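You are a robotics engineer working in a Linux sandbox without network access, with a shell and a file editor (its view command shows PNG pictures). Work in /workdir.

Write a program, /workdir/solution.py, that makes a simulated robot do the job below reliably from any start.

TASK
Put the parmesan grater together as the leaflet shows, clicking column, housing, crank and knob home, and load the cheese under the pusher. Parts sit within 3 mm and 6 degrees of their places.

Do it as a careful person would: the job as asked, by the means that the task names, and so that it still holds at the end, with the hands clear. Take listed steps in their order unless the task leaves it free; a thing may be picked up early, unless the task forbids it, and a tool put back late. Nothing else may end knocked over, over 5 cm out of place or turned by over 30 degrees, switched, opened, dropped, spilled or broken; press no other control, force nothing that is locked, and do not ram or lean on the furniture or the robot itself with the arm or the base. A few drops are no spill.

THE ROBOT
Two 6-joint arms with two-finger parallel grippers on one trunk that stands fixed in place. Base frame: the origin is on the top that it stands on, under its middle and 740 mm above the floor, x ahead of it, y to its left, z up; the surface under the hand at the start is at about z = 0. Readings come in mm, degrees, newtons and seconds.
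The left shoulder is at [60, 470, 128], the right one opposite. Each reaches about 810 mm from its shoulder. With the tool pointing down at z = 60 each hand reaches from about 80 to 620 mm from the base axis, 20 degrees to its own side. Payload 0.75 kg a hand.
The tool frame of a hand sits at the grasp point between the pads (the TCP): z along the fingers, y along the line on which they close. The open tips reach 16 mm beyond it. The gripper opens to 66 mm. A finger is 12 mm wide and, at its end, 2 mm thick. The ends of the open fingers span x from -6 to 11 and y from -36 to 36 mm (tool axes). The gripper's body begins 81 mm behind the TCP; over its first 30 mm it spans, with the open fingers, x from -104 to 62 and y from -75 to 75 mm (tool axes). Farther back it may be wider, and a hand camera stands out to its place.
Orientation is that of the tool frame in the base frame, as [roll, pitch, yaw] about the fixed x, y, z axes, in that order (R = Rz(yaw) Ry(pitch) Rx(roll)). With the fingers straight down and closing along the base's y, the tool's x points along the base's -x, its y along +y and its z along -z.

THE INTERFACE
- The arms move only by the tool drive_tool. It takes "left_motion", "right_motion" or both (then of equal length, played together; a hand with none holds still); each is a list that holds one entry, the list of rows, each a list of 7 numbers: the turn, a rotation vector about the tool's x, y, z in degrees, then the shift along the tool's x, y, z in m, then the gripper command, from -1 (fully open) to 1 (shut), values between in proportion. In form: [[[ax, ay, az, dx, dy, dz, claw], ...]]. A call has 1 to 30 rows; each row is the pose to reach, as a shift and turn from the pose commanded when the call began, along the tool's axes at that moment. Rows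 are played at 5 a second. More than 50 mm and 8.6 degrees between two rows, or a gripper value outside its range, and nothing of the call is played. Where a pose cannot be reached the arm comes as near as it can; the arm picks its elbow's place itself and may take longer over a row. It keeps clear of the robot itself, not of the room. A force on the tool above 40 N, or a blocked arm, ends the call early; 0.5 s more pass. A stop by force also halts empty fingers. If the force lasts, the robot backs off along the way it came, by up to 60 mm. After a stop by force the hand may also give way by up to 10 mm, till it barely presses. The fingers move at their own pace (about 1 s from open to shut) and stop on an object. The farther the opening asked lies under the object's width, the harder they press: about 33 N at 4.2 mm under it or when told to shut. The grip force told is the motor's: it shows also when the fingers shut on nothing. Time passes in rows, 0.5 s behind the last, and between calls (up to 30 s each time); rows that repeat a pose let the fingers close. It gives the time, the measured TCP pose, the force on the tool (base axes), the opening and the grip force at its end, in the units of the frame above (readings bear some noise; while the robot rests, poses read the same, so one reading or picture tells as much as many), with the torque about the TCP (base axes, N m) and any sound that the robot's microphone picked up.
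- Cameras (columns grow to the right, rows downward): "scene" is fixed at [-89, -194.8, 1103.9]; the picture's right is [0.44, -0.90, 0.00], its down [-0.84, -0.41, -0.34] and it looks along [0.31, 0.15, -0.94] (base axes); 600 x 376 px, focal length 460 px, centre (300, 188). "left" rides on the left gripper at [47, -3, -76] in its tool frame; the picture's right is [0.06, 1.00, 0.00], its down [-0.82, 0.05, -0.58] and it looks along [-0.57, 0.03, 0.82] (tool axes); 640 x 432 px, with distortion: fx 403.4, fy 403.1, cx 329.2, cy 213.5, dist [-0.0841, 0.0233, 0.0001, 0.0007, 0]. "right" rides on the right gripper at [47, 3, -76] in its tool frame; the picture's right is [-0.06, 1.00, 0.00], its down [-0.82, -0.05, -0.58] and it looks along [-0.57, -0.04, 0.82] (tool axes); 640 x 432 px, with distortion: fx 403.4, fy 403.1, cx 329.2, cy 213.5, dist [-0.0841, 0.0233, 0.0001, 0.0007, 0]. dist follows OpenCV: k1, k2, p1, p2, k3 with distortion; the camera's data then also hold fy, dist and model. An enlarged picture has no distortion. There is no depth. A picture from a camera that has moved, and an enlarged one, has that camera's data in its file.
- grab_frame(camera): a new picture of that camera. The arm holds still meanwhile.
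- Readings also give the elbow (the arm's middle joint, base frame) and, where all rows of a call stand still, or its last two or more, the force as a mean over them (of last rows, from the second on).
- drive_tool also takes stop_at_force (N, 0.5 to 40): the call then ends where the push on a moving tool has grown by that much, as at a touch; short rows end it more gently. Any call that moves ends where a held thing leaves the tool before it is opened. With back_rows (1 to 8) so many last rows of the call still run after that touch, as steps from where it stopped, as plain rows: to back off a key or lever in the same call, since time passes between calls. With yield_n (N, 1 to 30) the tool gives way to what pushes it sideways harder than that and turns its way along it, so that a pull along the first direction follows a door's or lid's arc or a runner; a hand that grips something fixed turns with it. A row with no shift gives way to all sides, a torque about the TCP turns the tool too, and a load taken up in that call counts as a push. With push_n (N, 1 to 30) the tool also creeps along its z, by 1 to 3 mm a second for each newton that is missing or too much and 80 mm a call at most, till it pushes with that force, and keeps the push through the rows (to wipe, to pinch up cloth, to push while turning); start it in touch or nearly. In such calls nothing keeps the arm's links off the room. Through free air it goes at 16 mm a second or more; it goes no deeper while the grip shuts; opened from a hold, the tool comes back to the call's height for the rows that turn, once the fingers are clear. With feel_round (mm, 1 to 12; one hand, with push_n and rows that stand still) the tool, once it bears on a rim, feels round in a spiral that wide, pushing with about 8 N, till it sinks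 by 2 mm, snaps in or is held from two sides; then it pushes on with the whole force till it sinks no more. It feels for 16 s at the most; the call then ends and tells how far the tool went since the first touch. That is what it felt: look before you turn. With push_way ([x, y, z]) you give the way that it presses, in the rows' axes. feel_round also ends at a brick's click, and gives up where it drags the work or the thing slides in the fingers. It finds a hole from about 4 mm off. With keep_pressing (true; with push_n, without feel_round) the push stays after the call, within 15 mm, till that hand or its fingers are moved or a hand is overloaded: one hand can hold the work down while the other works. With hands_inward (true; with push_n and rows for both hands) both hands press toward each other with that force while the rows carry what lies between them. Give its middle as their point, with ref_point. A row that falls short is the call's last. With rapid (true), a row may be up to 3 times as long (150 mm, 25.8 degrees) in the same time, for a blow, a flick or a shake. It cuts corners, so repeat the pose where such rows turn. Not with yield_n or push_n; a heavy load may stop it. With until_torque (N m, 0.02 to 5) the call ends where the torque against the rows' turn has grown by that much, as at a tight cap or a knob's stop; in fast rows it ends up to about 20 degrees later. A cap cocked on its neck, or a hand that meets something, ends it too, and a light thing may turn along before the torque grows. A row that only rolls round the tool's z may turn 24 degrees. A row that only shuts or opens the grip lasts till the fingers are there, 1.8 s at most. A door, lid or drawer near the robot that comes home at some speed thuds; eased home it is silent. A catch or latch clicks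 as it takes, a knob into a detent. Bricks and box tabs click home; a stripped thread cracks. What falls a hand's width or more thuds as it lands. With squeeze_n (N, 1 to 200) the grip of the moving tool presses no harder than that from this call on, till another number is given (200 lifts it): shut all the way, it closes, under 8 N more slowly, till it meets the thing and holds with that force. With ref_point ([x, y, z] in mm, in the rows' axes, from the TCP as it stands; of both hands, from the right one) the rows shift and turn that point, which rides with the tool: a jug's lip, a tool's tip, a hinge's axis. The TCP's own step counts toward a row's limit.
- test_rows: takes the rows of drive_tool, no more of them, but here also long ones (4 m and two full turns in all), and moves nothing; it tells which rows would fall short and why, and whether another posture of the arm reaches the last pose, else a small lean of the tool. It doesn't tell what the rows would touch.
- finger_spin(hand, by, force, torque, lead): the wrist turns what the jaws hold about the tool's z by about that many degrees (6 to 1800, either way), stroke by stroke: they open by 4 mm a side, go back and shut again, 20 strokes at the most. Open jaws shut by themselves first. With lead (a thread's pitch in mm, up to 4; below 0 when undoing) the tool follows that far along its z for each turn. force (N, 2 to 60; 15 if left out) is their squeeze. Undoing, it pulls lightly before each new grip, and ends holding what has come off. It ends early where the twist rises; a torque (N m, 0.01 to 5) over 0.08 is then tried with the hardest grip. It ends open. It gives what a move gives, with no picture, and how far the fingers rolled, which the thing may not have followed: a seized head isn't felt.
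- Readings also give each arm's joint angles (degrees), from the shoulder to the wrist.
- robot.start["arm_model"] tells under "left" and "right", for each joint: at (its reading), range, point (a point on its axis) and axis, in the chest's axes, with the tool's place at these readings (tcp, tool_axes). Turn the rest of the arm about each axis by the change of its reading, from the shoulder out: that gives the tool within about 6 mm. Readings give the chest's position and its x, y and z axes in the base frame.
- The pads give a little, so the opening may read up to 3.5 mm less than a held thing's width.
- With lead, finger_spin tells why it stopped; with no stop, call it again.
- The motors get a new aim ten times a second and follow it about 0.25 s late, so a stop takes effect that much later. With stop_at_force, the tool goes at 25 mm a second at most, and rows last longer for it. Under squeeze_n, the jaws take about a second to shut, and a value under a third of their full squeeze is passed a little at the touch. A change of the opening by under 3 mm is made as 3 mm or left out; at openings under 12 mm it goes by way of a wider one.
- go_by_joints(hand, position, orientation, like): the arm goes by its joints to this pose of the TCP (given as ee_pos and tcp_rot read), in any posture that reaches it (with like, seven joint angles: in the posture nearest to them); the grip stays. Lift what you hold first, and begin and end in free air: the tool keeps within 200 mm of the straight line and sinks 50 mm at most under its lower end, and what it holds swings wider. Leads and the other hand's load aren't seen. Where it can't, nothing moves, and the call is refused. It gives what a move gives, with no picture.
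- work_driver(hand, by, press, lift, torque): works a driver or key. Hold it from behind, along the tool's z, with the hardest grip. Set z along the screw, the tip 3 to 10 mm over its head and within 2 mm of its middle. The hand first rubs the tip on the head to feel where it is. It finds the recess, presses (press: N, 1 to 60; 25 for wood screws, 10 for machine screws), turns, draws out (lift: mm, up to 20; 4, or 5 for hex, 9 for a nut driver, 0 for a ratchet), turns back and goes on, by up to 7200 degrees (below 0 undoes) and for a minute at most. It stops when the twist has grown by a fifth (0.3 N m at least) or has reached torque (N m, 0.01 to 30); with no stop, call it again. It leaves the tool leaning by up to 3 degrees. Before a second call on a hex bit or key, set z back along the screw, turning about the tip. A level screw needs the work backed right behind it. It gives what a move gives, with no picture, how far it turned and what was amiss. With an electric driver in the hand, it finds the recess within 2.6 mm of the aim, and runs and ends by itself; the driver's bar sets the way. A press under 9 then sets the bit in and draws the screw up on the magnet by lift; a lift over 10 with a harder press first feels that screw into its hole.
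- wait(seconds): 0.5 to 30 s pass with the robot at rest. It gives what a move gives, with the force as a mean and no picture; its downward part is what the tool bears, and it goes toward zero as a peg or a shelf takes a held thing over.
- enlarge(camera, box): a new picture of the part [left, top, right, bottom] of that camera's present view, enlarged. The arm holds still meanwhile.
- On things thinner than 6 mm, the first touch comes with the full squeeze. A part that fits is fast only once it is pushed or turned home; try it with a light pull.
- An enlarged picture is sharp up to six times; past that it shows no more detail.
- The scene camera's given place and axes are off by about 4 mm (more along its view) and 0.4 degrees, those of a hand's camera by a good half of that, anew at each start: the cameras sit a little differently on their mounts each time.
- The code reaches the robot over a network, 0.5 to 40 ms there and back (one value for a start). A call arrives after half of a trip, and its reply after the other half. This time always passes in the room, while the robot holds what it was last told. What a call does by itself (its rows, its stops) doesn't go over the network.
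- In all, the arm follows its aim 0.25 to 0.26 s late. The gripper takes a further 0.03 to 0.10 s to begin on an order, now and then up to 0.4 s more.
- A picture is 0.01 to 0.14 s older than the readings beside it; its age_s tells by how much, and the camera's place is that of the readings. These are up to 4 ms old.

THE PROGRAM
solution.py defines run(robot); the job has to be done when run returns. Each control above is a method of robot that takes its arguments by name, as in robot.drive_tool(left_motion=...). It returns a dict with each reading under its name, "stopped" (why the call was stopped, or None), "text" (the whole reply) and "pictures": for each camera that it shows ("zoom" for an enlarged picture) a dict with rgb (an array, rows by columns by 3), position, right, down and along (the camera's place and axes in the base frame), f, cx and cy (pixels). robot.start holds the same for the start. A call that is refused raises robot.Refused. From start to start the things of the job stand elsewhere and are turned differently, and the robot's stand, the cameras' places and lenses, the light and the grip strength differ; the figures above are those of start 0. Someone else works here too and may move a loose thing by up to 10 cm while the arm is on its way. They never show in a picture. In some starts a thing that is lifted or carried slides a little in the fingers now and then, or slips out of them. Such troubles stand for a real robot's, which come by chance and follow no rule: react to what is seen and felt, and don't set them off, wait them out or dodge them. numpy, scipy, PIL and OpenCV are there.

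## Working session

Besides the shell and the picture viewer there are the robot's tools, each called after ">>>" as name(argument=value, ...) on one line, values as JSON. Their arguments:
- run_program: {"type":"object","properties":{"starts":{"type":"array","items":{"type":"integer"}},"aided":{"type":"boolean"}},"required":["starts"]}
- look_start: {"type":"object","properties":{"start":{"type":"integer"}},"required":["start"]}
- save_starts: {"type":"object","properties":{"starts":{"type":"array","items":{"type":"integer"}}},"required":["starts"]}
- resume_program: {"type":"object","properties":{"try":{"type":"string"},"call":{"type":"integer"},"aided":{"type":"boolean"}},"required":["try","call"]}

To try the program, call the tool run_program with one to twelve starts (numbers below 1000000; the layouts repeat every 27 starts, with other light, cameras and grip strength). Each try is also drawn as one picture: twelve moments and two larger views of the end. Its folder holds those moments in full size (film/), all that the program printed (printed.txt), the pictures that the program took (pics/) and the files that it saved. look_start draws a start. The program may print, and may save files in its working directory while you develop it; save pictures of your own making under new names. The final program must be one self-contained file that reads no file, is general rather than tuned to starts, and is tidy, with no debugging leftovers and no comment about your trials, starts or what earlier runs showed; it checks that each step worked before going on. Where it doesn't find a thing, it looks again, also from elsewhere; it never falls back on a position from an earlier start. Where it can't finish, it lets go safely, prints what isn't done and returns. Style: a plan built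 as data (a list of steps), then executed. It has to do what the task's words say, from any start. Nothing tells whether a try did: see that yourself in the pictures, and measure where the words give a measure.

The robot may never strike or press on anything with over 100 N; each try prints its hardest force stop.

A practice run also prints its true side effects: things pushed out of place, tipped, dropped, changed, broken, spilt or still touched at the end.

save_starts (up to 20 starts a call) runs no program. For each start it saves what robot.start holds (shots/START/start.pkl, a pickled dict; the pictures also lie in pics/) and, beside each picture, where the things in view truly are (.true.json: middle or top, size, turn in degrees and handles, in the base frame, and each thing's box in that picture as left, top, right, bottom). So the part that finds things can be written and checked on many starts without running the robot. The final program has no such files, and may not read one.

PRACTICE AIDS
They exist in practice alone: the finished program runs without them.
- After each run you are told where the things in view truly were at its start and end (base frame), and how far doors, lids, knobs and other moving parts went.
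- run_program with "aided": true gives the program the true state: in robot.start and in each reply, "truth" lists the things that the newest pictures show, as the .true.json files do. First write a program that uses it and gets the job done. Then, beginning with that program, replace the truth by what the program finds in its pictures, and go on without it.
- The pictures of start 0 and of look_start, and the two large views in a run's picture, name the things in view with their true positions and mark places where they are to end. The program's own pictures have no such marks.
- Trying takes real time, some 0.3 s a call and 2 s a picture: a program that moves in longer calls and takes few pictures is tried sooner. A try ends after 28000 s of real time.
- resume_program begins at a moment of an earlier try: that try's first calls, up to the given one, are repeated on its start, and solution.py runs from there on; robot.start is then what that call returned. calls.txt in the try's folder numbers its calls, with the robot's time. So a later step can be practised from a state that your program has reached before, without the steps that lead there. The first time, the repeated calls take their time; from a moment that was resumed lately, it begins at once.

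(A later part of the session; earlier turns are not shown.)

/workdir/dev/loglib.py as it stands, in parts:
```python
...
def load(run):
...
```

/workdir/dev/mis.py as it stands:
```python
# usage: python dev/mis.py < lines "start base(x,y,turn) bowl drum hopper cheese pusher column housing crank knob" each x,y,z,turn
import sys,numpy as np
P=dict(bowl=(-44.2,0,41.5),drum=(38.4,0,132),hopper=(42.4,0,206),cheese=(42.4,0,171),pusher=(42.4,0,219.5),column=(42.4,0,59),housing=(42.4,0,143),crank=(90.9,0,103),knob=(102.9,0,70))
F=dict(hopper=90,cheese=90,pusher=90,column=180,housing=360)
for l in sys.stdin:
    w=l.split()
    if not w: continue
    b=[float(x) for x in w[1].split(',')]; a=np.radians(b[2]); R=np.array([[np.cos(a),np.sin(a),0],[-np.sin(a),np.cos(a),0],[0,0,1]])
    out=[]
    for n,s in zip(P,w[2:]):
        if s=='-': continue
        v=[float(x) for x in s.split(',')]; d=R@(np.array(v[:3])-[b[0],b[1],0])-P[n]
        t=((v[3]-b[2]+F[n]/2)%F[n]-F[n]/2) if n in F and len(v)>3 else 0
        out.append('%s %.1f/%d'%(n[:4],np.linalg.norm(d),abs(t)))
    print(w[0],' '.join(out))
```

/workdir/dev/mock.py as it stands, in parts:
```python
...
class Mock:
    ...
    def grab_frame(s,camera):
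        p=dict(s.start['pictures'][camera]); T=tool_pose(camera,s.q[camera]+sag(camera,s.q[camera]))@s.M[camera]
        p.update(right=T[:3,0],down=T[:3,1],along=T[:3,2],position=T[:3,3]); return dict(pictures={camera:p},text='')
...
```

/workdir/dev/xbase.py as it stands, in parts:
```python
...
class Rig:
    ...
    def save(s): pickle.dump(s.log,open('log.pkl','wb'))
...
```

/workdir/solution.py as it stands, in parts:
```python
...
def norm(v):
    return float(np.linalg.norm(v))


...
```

>>> run_program(starts=[117,118,119,120,121,122,123,124,125])

```text
start 117: the program ran to its end; ended at 913 s after 583 calls; force stops 0; side effects: none; picture: runs/023_start117/film.png
truly, at the start (base frame, mm): grater base middle [291.0, -29.0, 19.0], turned -109.0 degrees; cheese bowl middle [383.0, 327.0, 35.0], turned -15.0 degrees; grating drum middle [204.0, 283.0, 46.0], turned -75.0 degrees; grater hopper middle [368.0, -353.0, 28.0], turned -164.0 degrees; parmesan chunk middle [298.0, 228.0, 28.0], turned 106.0 degrees; cheese pusher middle [311.0, -261.0, 45.0], turned -37.0 degrees; grater column middle [195.0, -269.0, 53.0], turned 53.0 degrees; grater housing middle [389.0, -250.0, 71.0], turned -86.0 degrees; grater crank middle [173.0, -348.0, 23.0], turned 46.0 degrees; grater knob middle [436.0, -185.0, 29.0], turned -86.0 degrees; wide parts board middle [317.0, -297.0, 12.0], turned -86.0 degrees; leaflet middle [601.0, -43.0, 133.0], turned -89.0 degrees; small parts board middle [296.0, 278.0, 13.0], turned -96.0 degrees; roasting pan middle [550.0, 375.0, 12.0], turned -90.0 degrees
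truly, at the end (base frame, mm): grater base middle [291.0, -30.0, 19.0], turned -109.0 degrees; cheese bowl middle [307.0, 11.0, 41.0], turned 58.0 degrees; grating drum middle [279.0, -66.0, 132.0], turned 161.0 degrees; grater hopper middle [278.0, -69.0, 206.0], turned -109.0 degrees; parmesan chunk middle [276.0, -71.0, 171.0], turned 71.0 degrees; cheese pusher middle [276.0, -68.0, 220.0], turned 71.0 degrees; grater column middle [278.0, -70.0, 59.0], turned -109.0 degrees; grater housing middle [278.0, -70.0, 143.0], turned -109.0 degrees; grater crank middle [262.0, -115.0, 103.0], turned 160.0 degrees; grater knob middle [258.0, -127.0, 70.0], turned -19.0 degrees; wide parts board middle [317.0, -297.0, 12.0], turned -86.0 degrees; small parts board middle [296.0, 278.0, 13.0], turned -96.0 degrees; orange t-shirt middle [282.0, 536.0, 32.0], its own corners (two of the hem, then the upper outer ends) [[361.0, 540.0, 1.0], [289.0, 532.0, 1.0], [233.0, 634.0, 1.0], [337.0, 459.0, 1.0]], the middle of its top edge [198.0, 559.0, 5.0], 20% lying open; roasting pan middle [550.0, 375.0, 12.0], turned -90.0 degrees; red napkin middle [297.0, -618.0, 20.0], its own corners [[263.0, -562.0, 1.0], [216.0, -631.0, 3.0], [271.0, -699.0, 16.0], [409.0, -534.0, 24.0]], 24% lying open
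column: the column is not to be seen in the fingers
The grater is put together and loaded.

start 118: the program ran to its end; ended at 904 s after 561 calls; force stops 0; side effects: none; picture: runs/023_start118/film.png
truly, at the start (base frame, mm): grater base middle [319.0, 81.0, 19.0], turned -107.0 degrees; cheese bowl middle [394.0, 380.0, 35.0], turned -180.0 degrees; grating drum middle [218.0, 376.0, 46.0], turned -80.0 degrees; grater hopper middle [379.0, -277.0, 28.0], turned -90.0 degrees; parmesan chunk middle [272.0, 348.0, 28.0], turned 12.0 degrees; cheese pusher middle [291.0, -97.0, 45.0], turned -54.0 degrees; grater column middle [156.0, -293.0, 41.0], turned 96.0 degrees; grater housing middle [369.0, -182.0, 71.0], turned 121.0 degrees; grater crank middle [159.0, -181.0, 21.0], turned -34.0 degrees; grater knob middle [287.0, -225.0, 29.0], turned -136.0 degrees; wide parts board middle [320.0, -190.0, 12.0], turned -90.0 degrees; small parts board middle [309.0, 363.0, 13.0], turned -101.0 degrees; leaflet middle [602.0, 27.0, 133.0], turned -91.0 degrees; roasting pan middle [550.0, 475.0, 12.0], turned -90.0 degrees
truly, at the end (base frame, mm): grater base middle [319.0, 80.0, 19.0], turned -107.0 degrees; cheese bowl middle [333.0, 122.0, 41.0], turned -28.0 degrees; grating drum middle [307.0, 44.0, 132.0], turned -18.0 degrees; grater hopper middle [307.0, 41.0, 206.0], turned 72.0 degrees; cheese pusher middle [307.0, 41.0, 219.0], turned -18.0 degrees; grater column middle [306.0, 40.0, 59.0], turned -107.0 degrees; grater housing middle [306.0, 40.0, 143.0], turned -108.0 degrees; grater crank middle [292.0, -5.0, 103.0], turned -45.0 degrees; grater knob middle [288.0, -17.0, 70.0], turned 163.0 degrees; small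 parts board middle [309.0, 363.0, 13.0], turned -101.0 degrees; red napkin middle [298.0, -518.0, 20.0], its own corners [[263.0, -462.0, 1.0], [216.0, -531.0, 3.0], [271.0, -599.0, 16.0], [410.0, -434.0, 24.0]], 24% lying open; wide parts board middle [320.0, -190.0, 12.0], turned -90.0 degrees; roasting pan middle [550.0, 475.0, 12.0], turned -90.0 degrees; orange t-shirt middle [282.0, 636.0, 32.0], its own corners (two of the hem, then the upper outer ends) [[361.0, 640.0, 1.0], [289.0, 632.0, 1.0], [233.0, 734.0, 1.0], [336.0, 559.0, 1.0]], the middle of its top edge [198.0, 659.0, 5.0], 20% lying open; table caddy middle [547.0, -513.0, 13.0], turned -90.0 degrees
cheese: the cheese does not sit in its place
The grater is put together and loaded.

start 119: the program ran to its end; ended at 758 s after 487 calls; force stops 0; side effects: none; picture: runs/023_start119/film.png
truly, at the start (base frame, mm): grater base middle [313.0, 98.0, 19.0], turned -89.0 degrees; cheese bowl middle [401.0, 334.0, 35.0], turned 8.0 degrees; grating drum middle [223.0, 343.0, 46.0], turned -66.0 degrees; grater hopper middle [443.0, -296.0, 25.0], turned -119.0 degrees; parmesan chunk middle [292.0, 295.0, 28.0], turned -52.0 degrees; cheese pusher middle [299.0, -223.0, 45.0], turned -113.0 degrees; grater column middle [231.0, -215.0, 53.0], turned -64.0 degrees; grater housing middle [431.0, -103.0, 71.0], turned 43.0 degrees; grater crank middle [130.0, -218.0, 14.0], turned -46.0 degrees; grater knob middle [308.0, -280.0, 29.0], turned 56.0 degrees; small parts board middle [315.0, 347.0, 13.0], turned -90.0 degrees; wide parts board middle [320.0, -190.0, 12.0], turned -90.0 degrees; leaflet middle [609.0, 79.0, 133.0], turned -88.0 degrees; roasting pan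 middle [550.0, 475.0, 12.0], turned -90.0 degrees
truly, at the end (base frame, mm): grater base middle [313.0, 98.0, 19.0], turned -88.0 degrees; cheese bowl middle [311.0, 144.0, 41.0], turned -12.0 degrees; grating drum middle [314.0, 59.0, 132.0], turned 1.0 degrees; grater hopper middle [314.0, 56.0, 206.0], turned 1.0 degrees; parmesan chunk middle [313.0, 55.0, 171.0], turned 91.0 degrees; cheese pusher middle [316.0, 55.0, 220.0], turned -179.0 degrees; grater column middle [314.0, 56.0, 59.0], turned 91.0 degrees; grater housing middle [314.0, 56.0, 143.0], turned -89.0 degrees; grater crank middle [315.0, 7.0, 103.0], turned -9.0 degrees; grater knob middle [315.0, -5.0, 70.0], turned -179.0 degrees; small parts board middle [315.0, 347.0, 13.0], turned -90.0 degrees; red napkin middle [297.0, -518.0, 20.0], its own corners [[263.0, -462.0, 1.0], [216.0, -531.0, 3.0], [271.0, -599.0, 16.0], [409.0, -434.0, 24.0]], 24% lying open; wide parts board middle [320.0, -190.0, 12.0], turned -90.0 degrees; orange t-shirt middle [282.0, 636.0, 32.0], its own corners (two of the hem, then the upper outer ends) [[361.0, 640.0, 1.0], [289.0, 632.0, 1.0], [233.0, 734.0, 1.0], [337.0, 559.0, 1.0]], the middle of its top edge [198.0, 659.0, 5.0], 20% lying open; roasting pan middle [550.0, 475.0, 12.0], turned -90.0 degrees; table caddy middle [547.0, -513.0, 13.0], turned -90.0 degrees
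The grater is put together and loaded.

start 120: the program ran to its end; ended at 852 s after 582 calls; force stops 0; side effects: none; picture: runs/023_start120/film.png
truly, at the start (base frame, mm): grater base middle [355.0, -45.0, 19.0], turned -93.0 degrees; cheese bowl middle [378.0, 246.0, 35.0], turned -91.0 degrees; grating drum middle [215.0, 271.0, 46.0], turned -75.0 degrees; grater hopper middle [407.0, -383.0, 28.0], turned -54.0 degrees; parmesan chunk middle [296.0, 291.0, 28.0], turned -107.0 degrees; cheese pusher middle [259.0, -291.0, 45.0], turned 170.0 degrees; grater column middle [189.0, -294.0, 53.0], turned 171.0 degrees; grater housing middle [448.0, -244.0, 71.0], turned 115.0 degrees; grater crank middle [222.0, -373.0, 26.0], turned 38.0 degrees; grater knob middle [245.0, -200.0, 29.0], turned 22.0 degrees; wide parts board middle [320.0, -290.0, 12.0], turned -90.0 degrees; small parts board middle [307.0, 272.0, 13.0], turned -91.0 degrees; leaflet middle [610.0, -25.0, 133.0], turned -90.0 degrees
truly, at the end (base frame, mm): grater base middle [356.0, -45.0, 19.0], turned -93.0 degrees; cheese bowl middle [358.0, -1.0, 41.0], turned 18.0 degrees; grating drum middle [354.0, -83.0, 132.0], turned -3.0 degrees; grater hopper middle [353.0, -87.0, 206.0], turned -3.0 degrees; cheese pusher middle [352.0, -88.0, 220.0], turned 177.0 degrees; grater column middle [354.0, -87.0, 59.0], turned 87.0 degrees; grater housing middle [354.0, -87.0, 143.0], turned -93.0 degrees; grater crank middle [351.0, -135.0, 103.0], turned 44.0 degrees; grater knob middle [351.0, -147.0, 70.0], turned -3.0 degrees; wide parts board middle [320.0, -290.0, 12.0], turned -90.0 degrees; small parts board middle [307.0, 272.0, 13.0], turned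 -91.0 degrees; orange t-shirt middle [282.0, 536.0, 32.0], its own corners (two of the hem, then the upper outer ends) [[361.0, 540.0, 1.0], [289.0, 532.0, 1.0], [233.0, 634.0, 1.0], [337.0, 459.0, 1.0]], the middle of its top edge [198.0, 559.0, 5.0], 20% lying open; roasting pan middle [550.0, 375.0, 12.0], turned -90.0 degrees; red napkin middle [297.0, -618.0, 20.0], its own corners [[263.0, -562.0, 1.0], [216.0, -631.0, 3.0], [271.0, -699.0, 16.0], [409.0, -534.0, 24.0]], 24% lying open
housing: stopped in row 9 (right hand): the held thing left the tool; the commanded pose is now the measured one
pusher: the pusher is no longer where it was
The grater is put together and loaded.

start 121: the program ran to its end; ended at 977 s after 616 calls; force stops 0; side effects: none; picture: runs/023_start121/film.png
truly, at the start (base frame, mm): grater base middle [270.0, -27.0, 19.0], turned -102.0 degrees; cheese bowl middle [337.0, 255.0, 35.0], turned -80.0 degrees; grating drum middle [167.0, 250.0, 46.0], turned -70.0 degrees; grater hopper middle [445.0, -357.0, 28.0], turned -84.0 degrees; parmesan chunk middle [240.0, 310.0, 28.0], turned 31.0 degrees; cheese pusher middle [317.0, -197.0, 45.0], turned 92.0 degrees; grater column middle [161.0, -344.0, 41.0], turned -143.0 degrees; grater housing middle [544.0, -273.0, 28.0], turned -57.0 degrees; grater crank middle [143.0, -252.0, 14.0], turned 85.0 degrees; grater knob middle [266.0, -257.0, 29.0], turned -143.0 degrees; wide parts board middle [320.0, -290.0, 12.0], turned -90.0 degrees; small parts board middle [259.0, 252.0, 13.0], turned -91.0 degrees; leaflet middle [615.0, -14.0, 133.0], turned -90.0 degrees
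truly, at the end (base frame, mm): grater base middle [270.0, -28.0, 19.0], turned -102.0 degrees; cheese bowl middle [279.0, 15.0, 41.0], turned -1.0 degrees; grating drum middle [262.0, -66.0, 132.0], turned -10.0 degrees; grater hopper middle [262.0, -69.0, 206.0], turned -12.0 degrees; parmesan chunk middle [261.0, -68.0, 171.0], turned -101.0 degrees; cheese pusher middle [261.0, -68.0, 220.0], turned -101.0 degrees; grater column middle [262.0, -69.0, 59.0], turned -102.0 degrees; grater housing middle [262.0, -69.0, 143.0], turned -102.0 degrees; grater knob middle [250.0, -129.0, 70.0], turned -12.0 degrees; wide parts board middle [320.0, -290.0, 12.0], turned -90.0 degrees; small parts board middle [259.0, 252.0, 13.0], turned -91.0 degrees; orange t-shirt middle [282.0, 536.0, 32.0], its own corners (two of the hem, then the upper outer ends) [[361.0, 540.0, 1.0], [289.0, 532.0, 1.0], [233.0, 634.0, 1.0], [337.0, 459.0, 1.0]], the middle of its top edge [198.0, 559.0, 5.0], 20% lying open; roasting pan middle [550.0, 375.0, 12.0], turned -90.0 degrees; red napkin middle [298.0, -618.0, 20.0], its own corners [[263.0, -562.0, 1.0], [216.0, -631.0, 3.0], [271.0, -699.0, 16.0], [410.0, -534.0, 24.0]], 24% lying open
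The grater is put together and loaded.

start 122: the program ran to its end; ended at 984 s after 610 calls; force stops 0; side effects: none; picture: runs/023_start122/film.png
truly, at the start (base frame, mm): grater base middle [278.0, 128.0, 19.0], turned -106.0 degrees; cheese bowl middle [395.0, 483.0, 35.0], turned -13.0 degrees; grating drum middle [214.0, 397.0, 46.0], turned -73.0 degrees; grater hopper middle [423.0, -266.0, 25.0], turned -127.0 degrees; parmesan chunk middle [316.0, 344.0, 28.0], turned -16.0 degrees; cheese pusher middle [343.0, -180.0, 45.0], turned 180.0 degrees; grater column middle [179.0, -116.0, 53.0], turned 143.0 degrees; grater crank middle [145.0, -198.0, 20.0], turned 34.0 degrees; grater knob middle [333.0, -251.0, 29.0], turned -115.0 degrees; small parts board middle [306.0, 396.0, 13.0], turned -93.0 degrees; red napkin middle [297.0, -468.0, 20.0], its own corners [[263.0, -412.0, 1.0], [216.0, -481.0, 3.0], [271.0, -549.0, 16.0], [409.0, -384.0, 24.0]], 24% lying open; roasting pan middle [550.0, 525.0, 12.0], turned -90.0 degrees; leaflet middle [597.0, 110.0, 133.0], turned -95.0 degrees; table caddy middle [547.0, -463.0, 13.0], turned -90.0 degrees; orange t-shirt middle [282.0, 686.0, 32.0], its own corners (two of the hem, then the upper outer ends) [[361.0, 690.0, 1.0], [289.0, 682.0, 1.0], [233.0, 784.0, 1.0], [337.0, 609.0, 1.0]], the middle of its top edge [198.0, 709.0, 5.0], 20% lying open
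truly, at the end (base frame, mm): grater base middle [278.0, 128.0, 19.0], turned -106.0 degrees; cheese bowl middle [291.0, 170.0, 41.0], turned -151.0 degrees; grating drum middle [268.0, 92.0, 132.0], turned -16.0 degrees; grater hopper middle [266.0, 88.0, 206.0], turned 73.0 degrees; parmesan chunk middle [267.0, 86.0, 171.0], turned 164.0 degrees; cheese pusher middle [268.0, 88.0, 219.0], turned 164.0 degrees; grater column middle [266.0, 88.0, 59.0], turned -106.0 degrees; grater housing middle [266.0, 88.0, 143.0], turned -107.0 degrees; grater crank middle [253.0, 42.0, 103.0], turned -22.0 degrees; grater knob middle [250.0, 30.0, 70.0], turned -16.0 degrees; small parts board middle [306.0, 396.0, 13.0], turned -93.0 degrees; red napkin middle [297.0, -468.0, 20.0], its own corners [[263.0, -412.0, 1.0], [216.0, -481.0, 3.0], [271.0, -549.0, 16.0], [409.0, -384.0, 24.0]], 24% lying open; wide parts board middle [312.0, -147.0, 12.0], turned -87.0 degrees; table caddy middle [547.0, -463.0, 13.0], turned -90.0 degrees; roasting pan middle [550.0, 525.0, 12.0], turned -90.0 degrees; leaflet middle [597.0, 110.0, 133.0], turned -95.0 degrees
cheese: the cheese does not sit in its place
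cheese: the cheese does not sit in its place
The grater is put together and loaded.

start 123: the program ran to its end; ended at 916 s after 593 calls; force stops 0; side effects: none; picture: runs/023_start123/film.png
truly, at the start (base frame, mm): grater base middle [340.0, 81.0, 19.0], turned -78.0 degrees; cheese bowl middle [380.0, 330.0, 35.0], turned -88.0 degrees; grating drum middle [215.0, 345.0, 46.0], turned -72.0 degrees; grater hopper middle [434.0, -262.0, 28.0], turned -113.0 degrees; parmesan chunk middle [310.0, 440.0, 28.0], turned 56.0 degrees; cheese pusher middle [287.0, -132.0, 45.0], turned 152.0 degrees; grater column middle [128.0, -226.0, 41.0], turned -89.0 degrees; grater housing middle [107.0, -33.0, 34.0], turned 164.0 degrees; grater crank middle [186.0, -314.0, 22.0], turned 60.0 degrees; grater knob middle [303.0, -259.0, 29.0], turned -92.0 degrees; red napkin middle [297.0, -518.0, 20.0], its own corners [[263.0, -462.0, 1.0], [216.0, -531.0, 3.0], [271.0, -599.0, 16.0], [409.0, -434.0, 24.0]], 24% lying open; small parts board middle [307.0, 352.0, 13.0], turned -88.0 degrees; table caddy middle [547.0, -513.0, 13.0], turned -90.0 degrees; leaflet middle [603.0, 57.0, 133.0], turned -90.0 degrees; wide parts board middle [320.0, -189.0, 12.0], turned -92.0 degrees
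truly, at the end (base frame, mm): grater base middle [340.0, 81.0, 19.0], turned -78.0 degrees; cheese bowl middle [330.0, 125.0, 41.0], turned 79.0 degrees; grating drum middle [348.0, 44.0, 132.0], turned 11.0 degrees; grater hopper middle [348.0, 39.0, 206.0], turned 12.0 degrees; cheese pusher middle [348.0, 39.0, 219.0], turned 102.0 degrees; grater column middle [349.0, 39.0, 59.0], turned 102.0 degrees; grater housing middle [349.0, 39.0, 143.0], turned -78.0 degrees; grater crank middle [359.0, -7.0, 103.0], turned 8.0 degrees; grater knob middle [362.0, -19.0, 70.0], turned 12.0 degrees; small parts board middle [307.0, 352.0, 13.0], turned -88.0 degrees; red napkin middle [297.0, -518.0, 20.0], its own corners [[263.0, -462.0, 1.0], [216.0, -531.0, 3.0], [271.0, -599.0, 16.0], [409.0, -434.0, 24.0]], 24% lying open; wide parts board middle [320.0, -189.0, 12.0], turned -92.0 degrees; orange t-shirt middle [282.0, 636.0, 32.0], its own corners (two of the hem, then the upper outer ends) [[361.0, 640.0, 1.0], [289.0, 632.0, 1.0], [233.0, 734.0, 1.0], [337.0, 559.0, 1.0]], the middle of its top edge [198.0, 659.0, 5.0], 20% lying open; roasting pan middle [550.0, 475.0, 12.0], turned -90.0 degrees; table caddy middle [547.0, -513.0, 13.0], turned -90.0 degrees
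The grater is put together and loaded.

start 124: the program ran to its end; ended at 859 s after 582 calls; force stops 0; side effects: none; picture: runs/023_start124/film.png
truly, at the start (base frame, mm): grater base middle [309.0, -12.0, 19.0], turned -96.0 degrees; cheese bowl middle [409.0, 271.0, 35.0], turned 166.0 degrees; grating drum middle [228.0, 226.0, 46.0], turned -64.0 degrees; grater hopper middle [420.0, -371.0, 28.0], turned 153.0 degrees; parmesan chunk middle [274.0, 350.0, 21.0], turned 96.0 degrees; cheese pusher middle [527.0, -286.0, 19.0], turned -171.0 degrees; grater column middle [89.0, -303.0, 19.0], turned 91.0 degrees; grater housing middle [457.0, -200.0, 71.0], turned 75.0 degrees; grater crank middle [232.0, -351.0, 26.0], turned -109.0 degrees; grater knob middle [287.0, -311.0, 29.0], turned -9.0 degrees; small parts board middle [320.0, 230.0, 13.0], turned -90.0 degrees; wide parts board middle [326.0, -286.0, 12.0], turned -94.0 degrees; leaflet middle [611.0, -41.0, 133.0], turned -91.0 degrees; roasting pan middle [550.0, 375.0, 12.0], turned -90.0 degrees
truly, at the end (base frame, mm): grater base middle [310.0, -12.0, 19.0], turned -96.0 degrees; cheese bowl middle [316.0, 33.0, 41.0], turned 74.0 degrees; grating drum middle [306.0, -50.0, 132.0], turned -7.0 degrees; grater hopper middle [306.0, -54.0, 206.0], turned 174.0 degrees; parmesan chunk middle [306.0, -55.0, 171.0], turned -96.0 degrees; cheese pusher middle [307.0, -55.0, 219.0], turned -96.0 degrees; grater column middle [305.0, -54.0, 59.0], turned -96.0 degrees; grater housing middle [305.0, -54.0, 143.0], turned -96.0 degrees; grater crank middle [301.0, -102.0, 103.0], turned -9.0 degrees; grater knob middle [301.0, -114.0, 70.0], turned 174.0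 degrees; wide parts board middle [326.0, -286.0, 12.0], turned -94.0 degrees; small parts board middle [320.0, 230.0, 13.0], turned -90.0 degrees; orange t-shirt middle [282.0, 536.0, 32.0], its own corners (two of the hem, then the upper outer ends) [[361.0, 540.0, 1.0], [289.0, 532.0, 1.0], [233.0, 634.0, 1.0], [337.0, 459.0, 1.0]], the middle of its top edge [198.0, 559.0, 5.0], 20% lying open; roasting pan middle [550.0, 375.0, 12.0], turned -90.0 degrees; red napkin middle [297.0, -618.0, 20.0], its own corners [[263.0, -562.0, 1.0], [216.0, -631.0, 3.0], [271.0, -699.0, 16.0], [409.0, -534.0, 24.0]], 24% lying open
The grater is put together and loaded.

start 125: the program ran to its end; ended at 819 s after 497 calls; force stops 0; side effects: none; picture: runs/023_start125/film.png
truly, at the start (base frame, mm): grater base middle [277.0, 87.0, 19.0], turned -87.0 degrees; cheese bowl middle [350.0, 429.0, 35.0], turned -124.0 degrees; grating drum middle [216.0, 362.0, 46.0], turned -80.0 degrees; grater hopper middle [408.0, -300.0, 28.0], turned -50.0 degrees; parmesan chunk middle [441.0, 390.0, 28.0], turned 178.0 degrees; cheese pusher middle [218.0, -91.0, 45.0], turned -173.0 degrees; grater column middle [94.0, -170.0, 19.0], turned -102.0 degrees; grater housing middle [417.0, -104.0, 71.0], turned 179.0 degrees; grater crank middle [203.0, -274.0, 26.0], turned 117.0 degrees; grater knob middle [326.0, -125.0, 29.0], turned -69.0 degrees; small parts board middle [308.0, 352.0, 13.0], turned -98.0 degrees; red napkin middle [297.0, -518.0, 20.0], its own corners [[263.0, -462.0, 1.0], [216.0, -531.0, 3.0], [271.0, -599.0, 16.0], [409.0, -434.0, 24.0]], 24% lying open; leaflet middle [607.0, 84.0, 133.0], turned -91.0 degrees; roasting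 pan middle [550.0, 475.0, 12.0], turned -90.0 degrees; table caddy middle [547.0, -513.0, 13.0], turned -90.0 degrees; wide parts board middle [320.0, -194.0, 12.0], turned -90.0 degrees
truly, at the end (base frame, mm): grater base middle [277.0, 86.0, 19.0], turned -86.0 degrees; cheese bowl middle [274.0, 132.0, 41.0], turned 103.0 degrees; grating drum middle [279.0, 48.0, 132.0], turned 4.0 degrees; grater hopper middle [279.0, 45.0, 206.0], turned -87.0 degrees; cheese pusher middle [279.0, 44.0, 220.0], turned -177.0 degrees; grater column middle [280.0, 44.0, 59.0], turned 93.0 degrees; grater housing middle [280.0, 44.0, 143.0], turned -87.0 degrees; grater crank middle [282.0, -3.0, 103.0], turned 176.0 degrees; grater knob middle [283.0, -16.0, 70.0], turned 3.0 degrees; small parts board middle [308.0, 352.0, 13.0], turned -98.0 degrees; red napkin middle [297.0, -518.0, 20.0], its own corners [[263.0, -462.0, 1.0], [216.0, -531.0, 3.0], [271.0, -599.0, 16.0], [409.0, -434.0, 24.0]], 24% lying open; wide parts board middle [320.0, -194.0, 12.0], turned -90.0 degrees; roasting pan middle [550.0, 475.0, 12.0], turned -90.0 degrees; orange t-shirt middle [282.0, 636.0, 32.0], its own corners (two of the hem, then the upper outer ends) [[361.0, 640.0, 1.0], [289.0, 632.0, 1.0], [233.0, 734.0, 1.0], [337.0, 559.0, 1.0]], the middle of its top edge [198.0, 659.0, 5.0], 20% lying open; table caddy middle [547.0, -513.0, 13.0], turned -90.0 degrees; leaflet middle [607.0, 84.0, 133.0], turned -91.0 degrees
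hopper: the hopper is no longer where it was
The grater is put together and loaded.
```

```bash
cd /workdir && cp solution.py /tmp/final_023.py && python dev/mis.py <<'EOF'
117 291,-30,-109 307,11,41 279,-66,132 278,-69,206,-109 276,-71,171,71 276,-68,220,71 278,-70,59,-109 278,-70,143,-109 262,-115,103 258,-127,70
118 319,80,-107 333,122,41 307,44,132 307,41,206,72 - 307,41,219,-18 306,40,59,-107 306,40,143,-108 292,-5,103 288,-17,70
119 313,98,-88 311,144,41 314,59,132 314,56,206,1 313,55,171,91 316,55,220,-179 314,56,59,91 314,56,143,-89 315,7,103 315,-5,70
120 356,-45,-93 358,-1,41 354,-83,132 353,-87,206,-3 - 352,-88,220,177 354,-87,59,87 354,-87,143,-93 351,-135,103 351,-147,70
121 270,-28,-102 279,15,41 262,-66,132 262,-69,206,-12 261,-68,171,-101 261,-68,220,-101 262,-69,59,-102 262,-69,143,-102 - 250,-129,70
122 278,128,-106 291,170,41 268,92,132 266,88,206,73 267,86,171,164 268,88,219,164 266,88,59,-106 266,88,143,-107 253,42,103 250,30,70
123 340,81,-78 330,125,41 348,44,132 348,39,206,12 - 348,39,219,102 349,39,59,102 349,39,143,-78 359,-7,103 362,-19,70
124 310,-12,-96 316,33,41 306,-50,132 306,-54,206,174 306,-55,171,-96 307,-55,219,-96 305,-54,59,-96 305,-54,143,-96 301,-102,103 301,-114,70
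125 277,86,-86 274,132,41 279,48,132 279,45,206,-87 - 279,44,220,-177 280,44,59,93 280,44,143,-87 282,-3,103 283,-16,70
EOF
cat > dev/chute.py <<'EOF'
# chute.py run:x,y ... : last steep picture down the chute of each run
import sys,glob,json,os,numpy as np
from PIL import Image,ImageDraw
ims=[]
for a in sys.argv[1:]:
    r,xy=a.split(':'); p=np.array([*map(float,xy.split(',')),186]); best=None
    for f in sorted(glob.glob(f'/workdir/runs/{r}/pics/*.json'),key=lambda f:int(os.path.basename(f).split('_')[0])):
        j=json.load(open(f)); d=p-j['position']; n=np.linalg.norm(d)
        if 'zoom' not in f and 185<n<290 and -d[2]/n>0.92 and d@j['along']/n>0.97: best=f,j,d
    f,j,d=best; u,v=[j['f']*(d@j[k])/(d@j['along'])+j[c] for k,c in (('right','cx'),('down','cy'))]
    im=Image.open(f[:-4]+'png').crop((int(u-90),int(v-90),int(u+90),int(v+90))).resize((270,270)); ImageDraw.Draw(im).text((3,3),r+' '+os.path.basename(f),fill='yellow'); ims.append(im)
m=Image.new('RGB',(270*min(5,len(ims)),270*((len(ims)+4)//5)))
for i,im in enumerate(ims): m.paste(im,(270*(i%5),270*(i//5)))
m.save('/workdir/pics/m.png')
EOF
rm -f pics/m.png; python dev/chute.py 023_start118:306,40 023_start120:354,-87 023_start123:349,39 023_start125:280,44 023_start122:266,88
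```

```text
117 bowl 1.9/0 drum 0.6/0 hopp 1.4/0 chee 1.5/0 push 2.5/0 colu 0.8/0 hous 0.8/0 cran 1.1/0 knob 0.6/0
118 bowl 1.2/0 drum 1.1/0 hopp 1.6/1 push 1.7/1 colu 0.8/0 hous 0.8/1 cran 2.0/0 knob 1.7/0
119 bowl 1.9/0 drum 0.7/0 hopp 0.6/1 chee 1.6/1 push 1.7/1 colu 0.6/1 hous 0.6/1 cran 1.2/0 knob 1.6/0
120 bowl 0.6/0 drum 0.3/0 hopp 0.9/0 push 2.0/0 colu 0.4/0 hous 0.4/0 cran 0.8/0 knob 0.9/0
121 bowl 0.6/0 drum 0.4/0 hopp 0.9/0 chee 1.5/1 push 1.6/1 colu 0.9/0 hous 0.9/0 knob 1.4/0
122 bowl 1.1/0 drum 1.1/0 hopp 0.8/1 chee 1.4/0 push 1.9/0 colu 0.8/0 hous 0.8/1 cran 1.4/0 knob 1.0/0
123 bowl 1.2/0 drum 0.6/0 hopp 1.0/0 push 1.1/0 colu 0.6/0 hous 0.6/0 cran 0.9/0 knob 0.9/0
124 bowl 1.8/0 drum 0.2/0 hopp 0.5/0 chee 0.9/0 push 1.7/0 colu 0.6/0 hous 0.6/0 cran 0.6/0 knob 1.8/0
125 bowl 2.0/0 drum 0.7/0 hopp 1.6/1 push 1.1/1 colu 0.3/1 hous 0.3/1 cran 2.1/0 knob 1.3/0
```

View /workdir/pics/m.png

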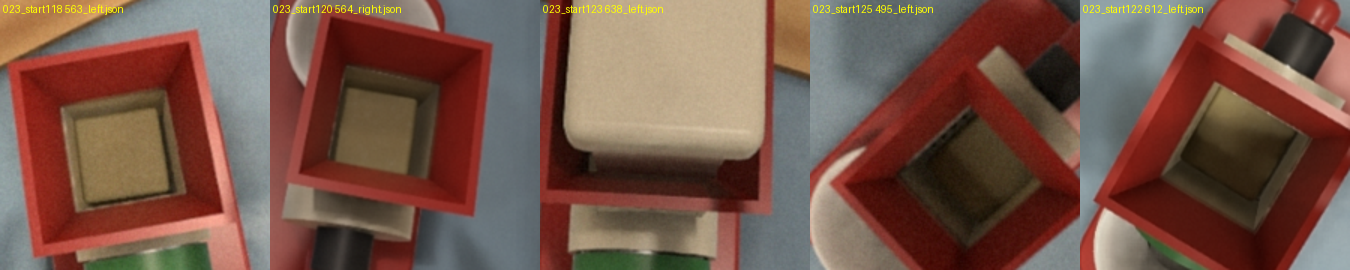

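```bash
cd /workdir && cat > dev/sheet.py <<'EOF'
# sheet.py cols width run:from-to ...
import sys,glob,os
from PIL import Image,ImageDraw
cols,w=int(sys.argv[1]),int(sys.argv[2]); h=w*432//640; ims=[]
for a in sys.argv[3:]:
    r,rg=a.split(':'); rs=[(int(x.split('-')[0]),int(x.split('-')[-1])) for x in rg.split(',')]
    for f in sorted(glob.glob(f'/workdir/runs/{r}/pics/*.png'),key=lambda f:int(os.path.basename(f).split('_')[0])):
        if any(lo<=int(os.path.basename(f).split('_')[0])<=hi for lo,hi in rs):
            im=Image.open(f).convert('RGB').resize((w,h)); ImageDraw.Draw(im).text((3,3),r[-3:]+' '+os.path.basename(f),fill='yellow'); ims.append(im)
m=Image.new('RGB',(w*cols,h*((len(ims)+cols-1)//cols)))
for i,im in enumerate(ims): m.paste(im,(w*(i%cols),h*(i//cols)))
m.save('/workdir/pics/m.png'); print(len(ims))
EOF
rm -f pics/m.png; python dev/sheet.py 6 260 023_start122:505-612; ls runs/023_start123/pics/*.png | tail -20 | xargs -n1 basename | tr '\n' ' '
```

```text
34
571_left.png 572_zoom.png 575_left.png 583_left.png 591_left.png 593_left.png 596_right.png 598_right.png 603_left.png 605_left.png 607_left.png 610_left.png 615_left.png 616_zoom.png 618_left.png 619_zoom.png 622_left.png 633_left.png 638_left.png 639_zoom.png 
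```

View /workdir/pics/m.png

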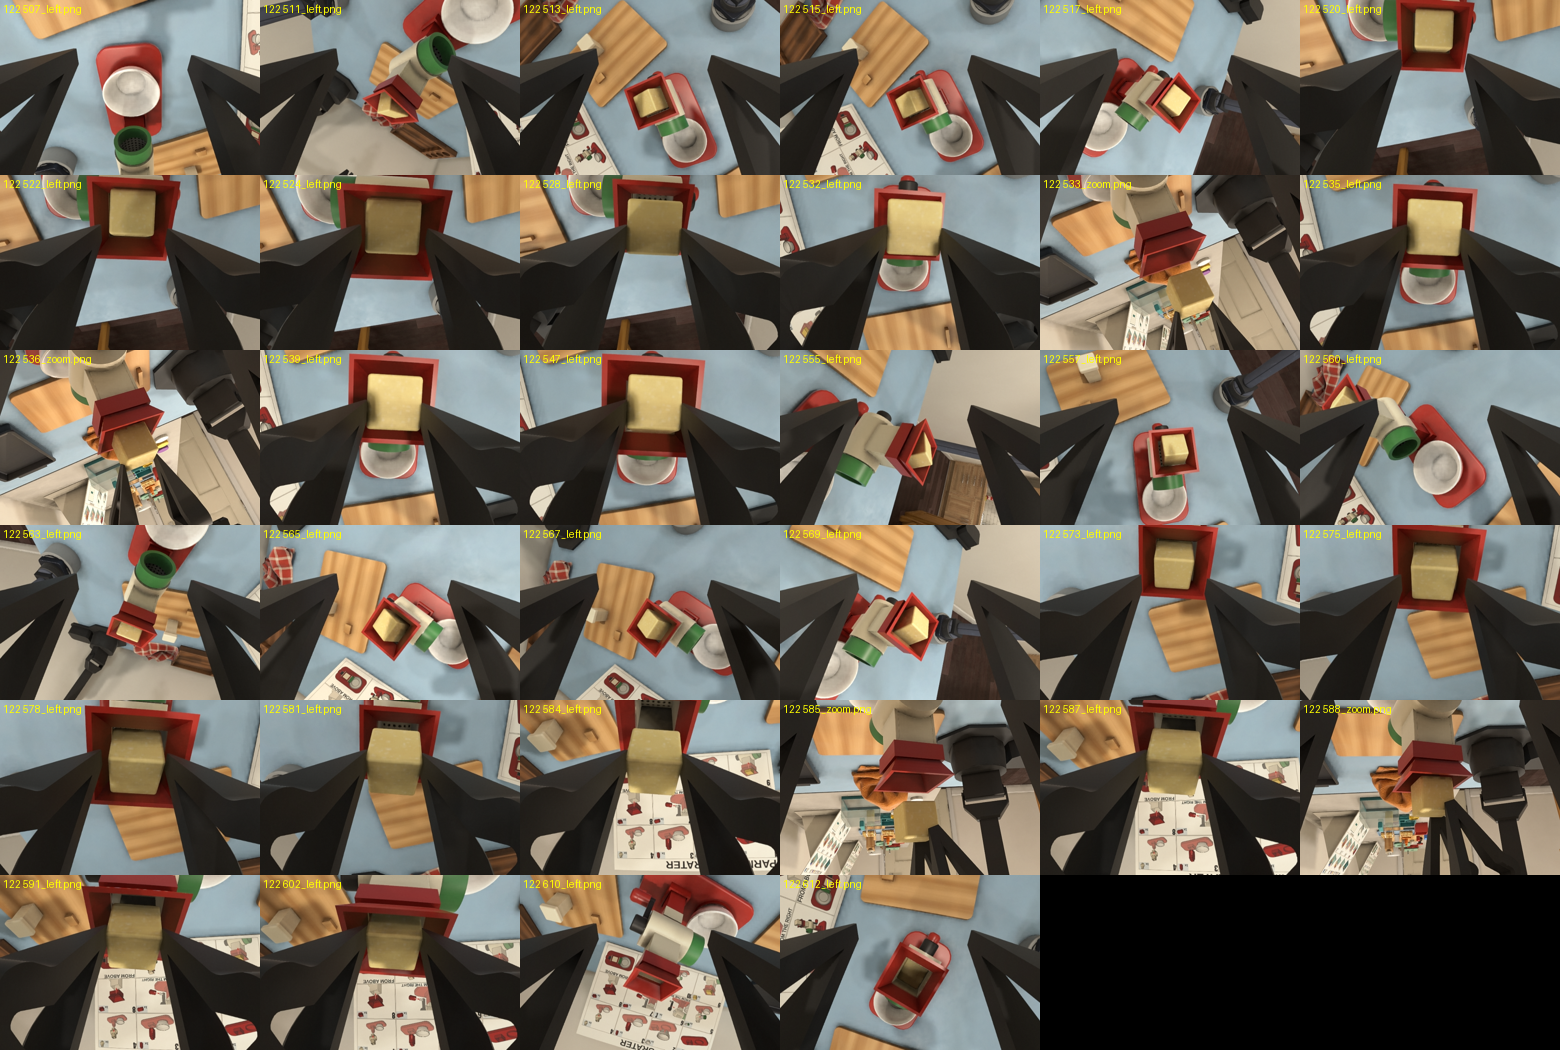

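```bash
cd /workdir && cmp solution.py /tmp/final_023.py && echo same; ls runs/023_start122/pics/*.png | xargs -n1 basename | awk -F_ '$1>470 && $1<510' | tr '\n' ' '; echo; ls runs/023_start118/pics/*.png | xargs -n1 basename | awk -F_ '$1>470 && $1<570' | tr '\n' ' '; echo; grep -h -E "inserted cheese|narrow cheese|vote funnel|fit cheese" runs/021_start*/trace.txt | cut -c1-150
```

```text
same
473_left.png 476_left.png 480_left.png 481_zoom.png 483_left.png 484_zoom.png 487_left.png 495_left.png 502_left.png 504_left.png 507_left.png 
471_left.png 473_left.png 475_left.png 479_left.png 483_left.png 484_zoom.png 486_left.png 487_zoom.png 490_left.png 501_left.png 509_left.png 511_left.png 514_left.png 517_left.png 519_left.png 521_left.png 523_left.png 526_left.png 529_left.png 533_left.png 536_left.png 539_left.png 540_zoom.png 542_left.png 543_zoom.png 546_left.png 553_left.png 560_left.png 563_left.png 566_right.png 568_right.png 
468 p144 783s fit cheese inf pad [-18.48  -0.15  15.26] z [ 0.94 -0.09  0.33] y [-0.09 -1.    0.  ]
480 p144 796s narrow cheese 37.4 37.8
488 p146 810s vote funnel 0.0
504 p153 848s fit cheese 2.38 pad [ 0.93  0.05 -0.58] z [0.49 0.03 0.87] y [-0.01  1.   -0.03]
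521 p158 871s inserted cheese [ 0.38 42.44  0.12] 1.52 False
524 p159 874s narrow cheese 37.7 38.1
529 p160 883s vote funnel 0.0
487 p139 767s fit cheese 2.39 pad [-15.88  -0.44  14.95] z [0.88 0.01 0.47] y [ 0.   -1.    0.01]
505 p144 790s inserted cheese [ 0.21 41.56  0.22] -0.75 False
508 p145 792s narrow cheese 38.4 37.9
513 p146 803s vote funnel 0.0
420 p125 653s fit cheese 2.41 pad [-16.39   2.11  16.43] z [0.86 0.5  0.  ] y [-0.    0.01 -1.  ]
439 p130 676s inserted cheese [ 0.32 41.79  0.09] -0.52 False
442 p131 679s narrow cheese 38.4 37.9
447 p132 688s vote funnel 0.0
431 p131 676s fit cheese 2.65 pad [-1.66 -0.51 -0.68] z [-0.51 -0.    0.86] y [ 0. -1. -0.]
448 p136 700s inserted cheese [ 0.6  42.64  0.24] -1.23 False
451 p137 703s narrow cheese 37.7 38.1
456 p138 712s vote funnel 0.0
658 p176 957s fit cheese 1.28 pad [-0.69 19.85 15.73] z [-0.71 -0.7  -0.  ] y [ 0.01 -0.   -1.  ]
679 p181 984s inserted cheese [ 1.15 41.12  0.29] 1.05 False
682 p182 987s narrow cheese 38.1 37.8
687 p183 996s vote funnel 0.0
453 p135 700s fit cheese 1.16 pad [ 2.08 -0.26 34.56] z [ 0.25  0.02 -0.97] y [ 0.01 -1.   -0.01]
473 p140 725s inserted cheese [ 0.47 42.83  0.12] 0.11 False
476 p141 728s narrow cheese 37.4 37.7
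481 p142 738s vote funnel 0.0
426 p126 673s vote funnel 0.0
441 p133 708s fit cheese 1.45 pad [-0.63  0.06 31.15] z [-0.    0.01 -1.  ] y [-0.    1.    0.01]
463 p138 735s inserted cheese [ 1.8  39.55  0.27] 1.38 False
466 p139 738s narrow cheese 38.6 38.1
471 p140 746s vote funnel 0.39
480 p143 770s vote funnel 0.3
501 p151 825s fit cheese 1.7 pad [-11.39   0.28  31.76] z [ 0.25 -0.01 -0.97] y [ 0.01  1.   -0.01]
517 p156 847s inserted cheese [ 0.23 40.86  0.33] -1.47 False
520 p157 850s narrow cheese 38.4 37.9
525 p158 858s vote funnel 0.0
464 p132 690s fit cheese 1.68 pad [-1.06  0.64 -3.29] z [-0.51  0.01  0.86] y [-0.01 -1.    0.  ]
479 p137 710s inserted cheese [ 0.46 39.89  0.27] -1.11 False
482 p138 713s narrow cheese 38.4 38.0
487 p139 722s vote funnel 0.0
501 p144 740s fit cheese 5.75 pad [0.61 0.46 0.72] z [0.7  0.01 0.72] y [ 0.01 -1.   -0.  ]
516 p149 759s inserted cheese [ 0.44 41.83  0.29] 0.43 False
519 p150 762s narrow cheese 37.4 37.8
524 p151 769s vote funnel 0.0
```

```bash
cd /workdir && rm -f pics/m.png; python dev/sheet.py 4 400 023_start122:484,495,502,504,536,547,555,557 023_start118:487,501,509,511 023_start123:572,583,591,593
```

```text
16
```

View /workdir/pics/m.png

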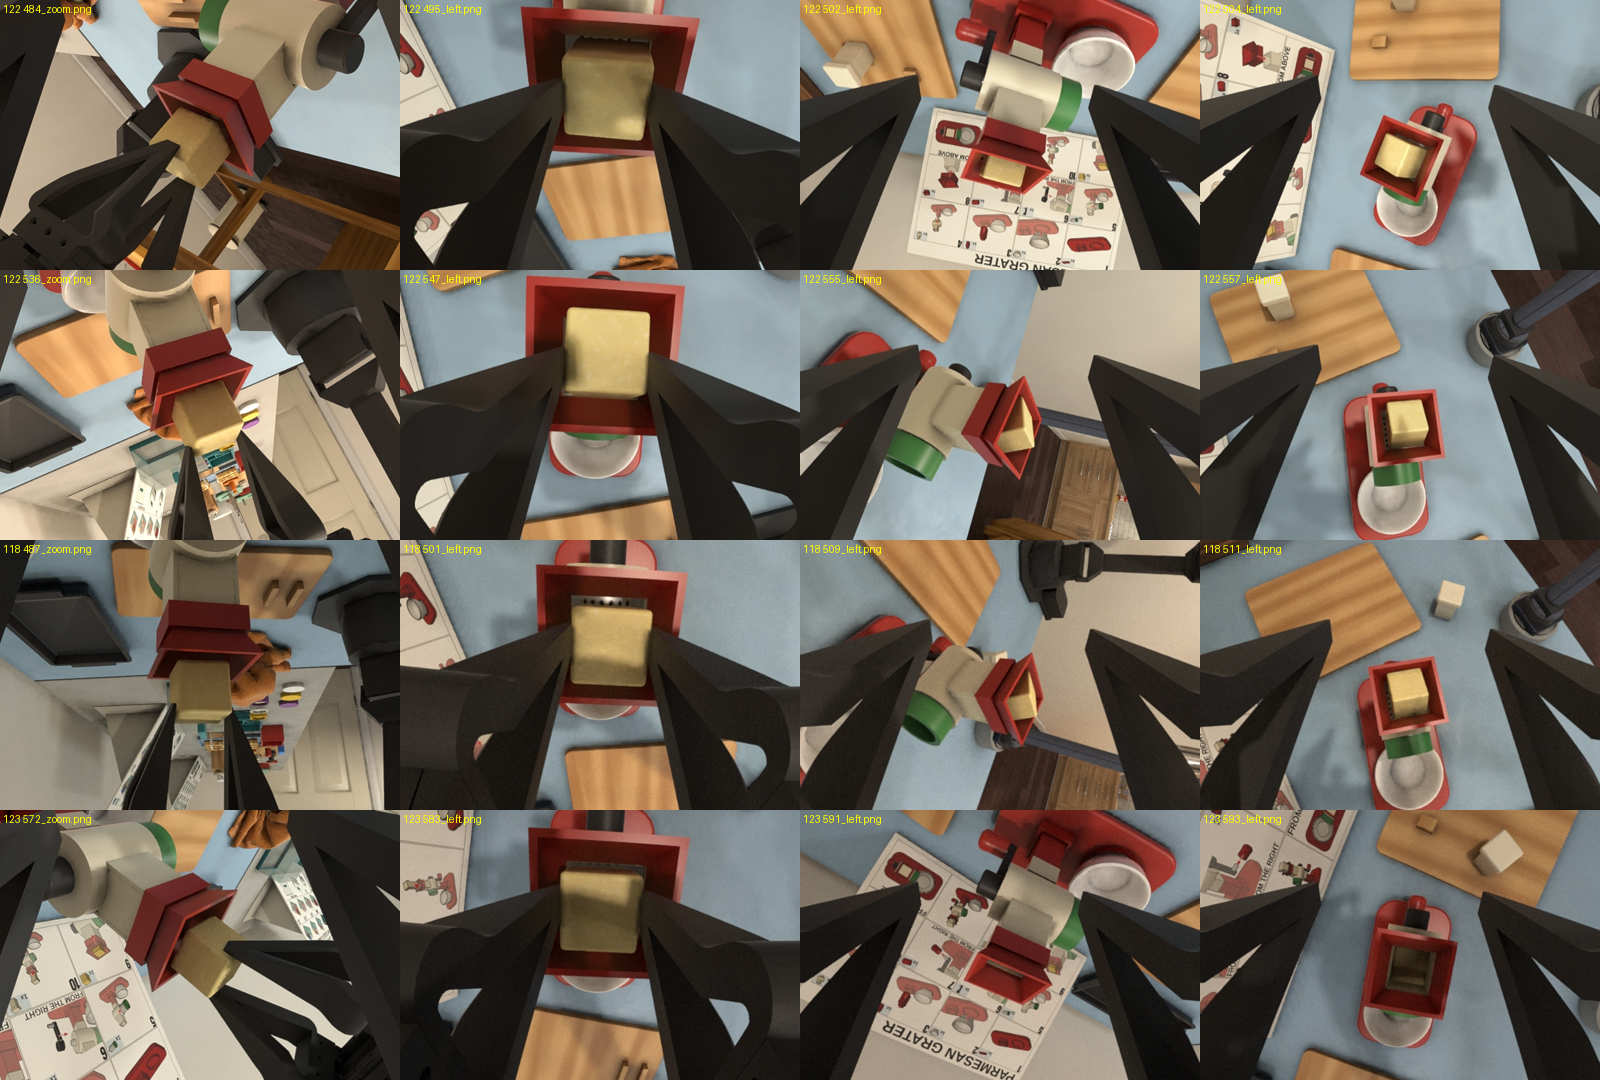

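```bash
cd /workdir && sed -n '462,472p' runs/021_start68/calls.txt && python - <<'EOF'
import pickle,numpy as np
np.set_printoptions(precision=2,suppress=True,linewidth=170)
L=pickle.load(open('/workdir/runs/021_start68/log.pkl','rb'))
for e in L:
    if 460<=e['n']<=471:
        r=e['r']; t=[(x['centre'],x['tilt']) for x in r.get('truth',[]) if x['name'] in('parmesan chunk','grater hopper')]
        print(e['n'],e['name'],e['stack'].split('>')[-3:],r.get('time'),r.get('left_ee_pos'),r.get('left_opening'),r.get('left_gripper_force'),{k:(v if 'motion' not in k else (len(v[0]),round(v[0][-1][-1],3))) for k,v in e['kw'].items()},t)
EOF
cat > solution.py <<'EOF'
import pickle
def run(robot):
    L=pickle.load(open('/workdir/runs/021_start68/log.pkl','rb'))
    def show(tag):
        r=robot.grab_frame(camera='left')
        print(tag,[(x['name'][-6:],x['centre'],x['tilt']) for x in r.get('truth',[]) if x['name'] in('parmesan chunk','grater hopper')])
    show('start')
    for e in L:
        if 465<=e['n']<=468:
            r=getattr(robot,e['name'])(**e['kw']); print(e['n'],r['left_ee_pos'],r['left_opening'],r['stopped']); show(e['n'])
EOF
```

```text
462 734.4 s drive_tool
463 735.3 s drive_tool
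464 735.3 s grab_frame
465 736.8 s drive_tool
466 737.9 s drive_tool
467 739.0 s drive_tool
468 740.9 s drive_tool
469 743.7 s drive_tool
470 746.1 s drive_tool
471 746.1 s grab_frame
472 750.1 s drive_tool
460 drive_tool ['insert', 'feed', 'drive'] 732.6 [266.6, 91.9, 244.1] 30.6 4.8 {'left_motion': (2, 1.0)} [([267.0, 88.0, 206.0], 0), ([269.0, 87.0, 218.0], 1)]
461 drive_tool ['insert', 'feed', 'drive'] 733.5 [268.0, 91.8, 244.3] 30.6 4.9 {'left_motion': (2, 1.0)} [([268.0, 88.0, 206.0], 0), ([270.0, 87.0, 218.0], 0)]
462 drive_tool ['insert', 'feed', 'drive'] 734.4 [265.9, 91.7, 241.3] 30.7 5.5 {'left_motion': (2, 1.0)} [([268.0, 88.0, 206.0], 0), ([268.0, 87.0, 216.0], 5)]
463 drive_tool ['insert', 'feed', 'drive'] 735.3 [265.6, 91.2, 238.0] 30.7 5.3 {'left_motion': (2, 1.0)} [([268.0, 88.0, 206.0], 0), ([267.0, 86.0, 215.0], 10)]
464 grab_frame ['insert', 'check_grip', 'snap'] None None None None {'camera': 'left'} [([268.0, 88.0, 206.0], 0), ([267.0, 86.0, 215.0], 10)]
465 drive_tool ['let_go', 'relax', 'drive'] 736.8 [265.3, 90.7, 238.0] 30.6 5.3 {'left_motion': (4, 1.0)} [([268.0, 87.0, 206.0], 0), ([267.0, 86.0, 215.0], 10)]
466 drive_tool ['let_go', 'set_jaws', 'drive'] 737.9 [266.0, 90.7, 238.0] 38.6 0.0 {'squeeze_n': 200, 'left_motion': (3, -0.155)} [([267.0, 88.0, 206.0], 0), ([264.0, 87.0, 211.0], 24)]
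467 drive_tool ['let_go', 'set_jaws', 'drive'] 739.0 [265.9, 91.1, 238.2] 35.5 0.2 {'squeeze_n': 200, 'left_motion': (3, -0.064)} [([267.0, 88.0, 206.0], 0), ([264.0, 87.0, 211.0], 24)]
468 drive_tool ['slide', 'follow', 'drive'] 740.9 [267.8, 90.4, 282.8] 35.5 0.0 {'left_motion': (7, -0.064)} [([267.0, 88.0, 206.0], 0), ([264.0, 87.0, 211.0], 24)]
469 drive_tool ['travel', 'follow', 'drive'] 743.7 [268.0, 90.2, 283.0] 35.5 0.0 {'right_motion': (11, -1.0)} [([267.0, 88.0, 206.0], 0), ([264.0, 87.0, 211.0], 24)]
470 drive_tool ['travel', 'follow', 'drive'] 746.1 [373.7, 153.3, 259.4] 65.4 0.0 {'left_motion': (8, -1.0)} [([267.0, 88.0, 206.0], 0), ([264.0, 87.0, 211.0], 24)]
471 grab_frame ['look_round', 'look', 'snap'] None None None None {'camera': 'left'} [([267.0, 88.0, 206.0], 0), ([264.0, 87.0, 211.0], 24)]
```

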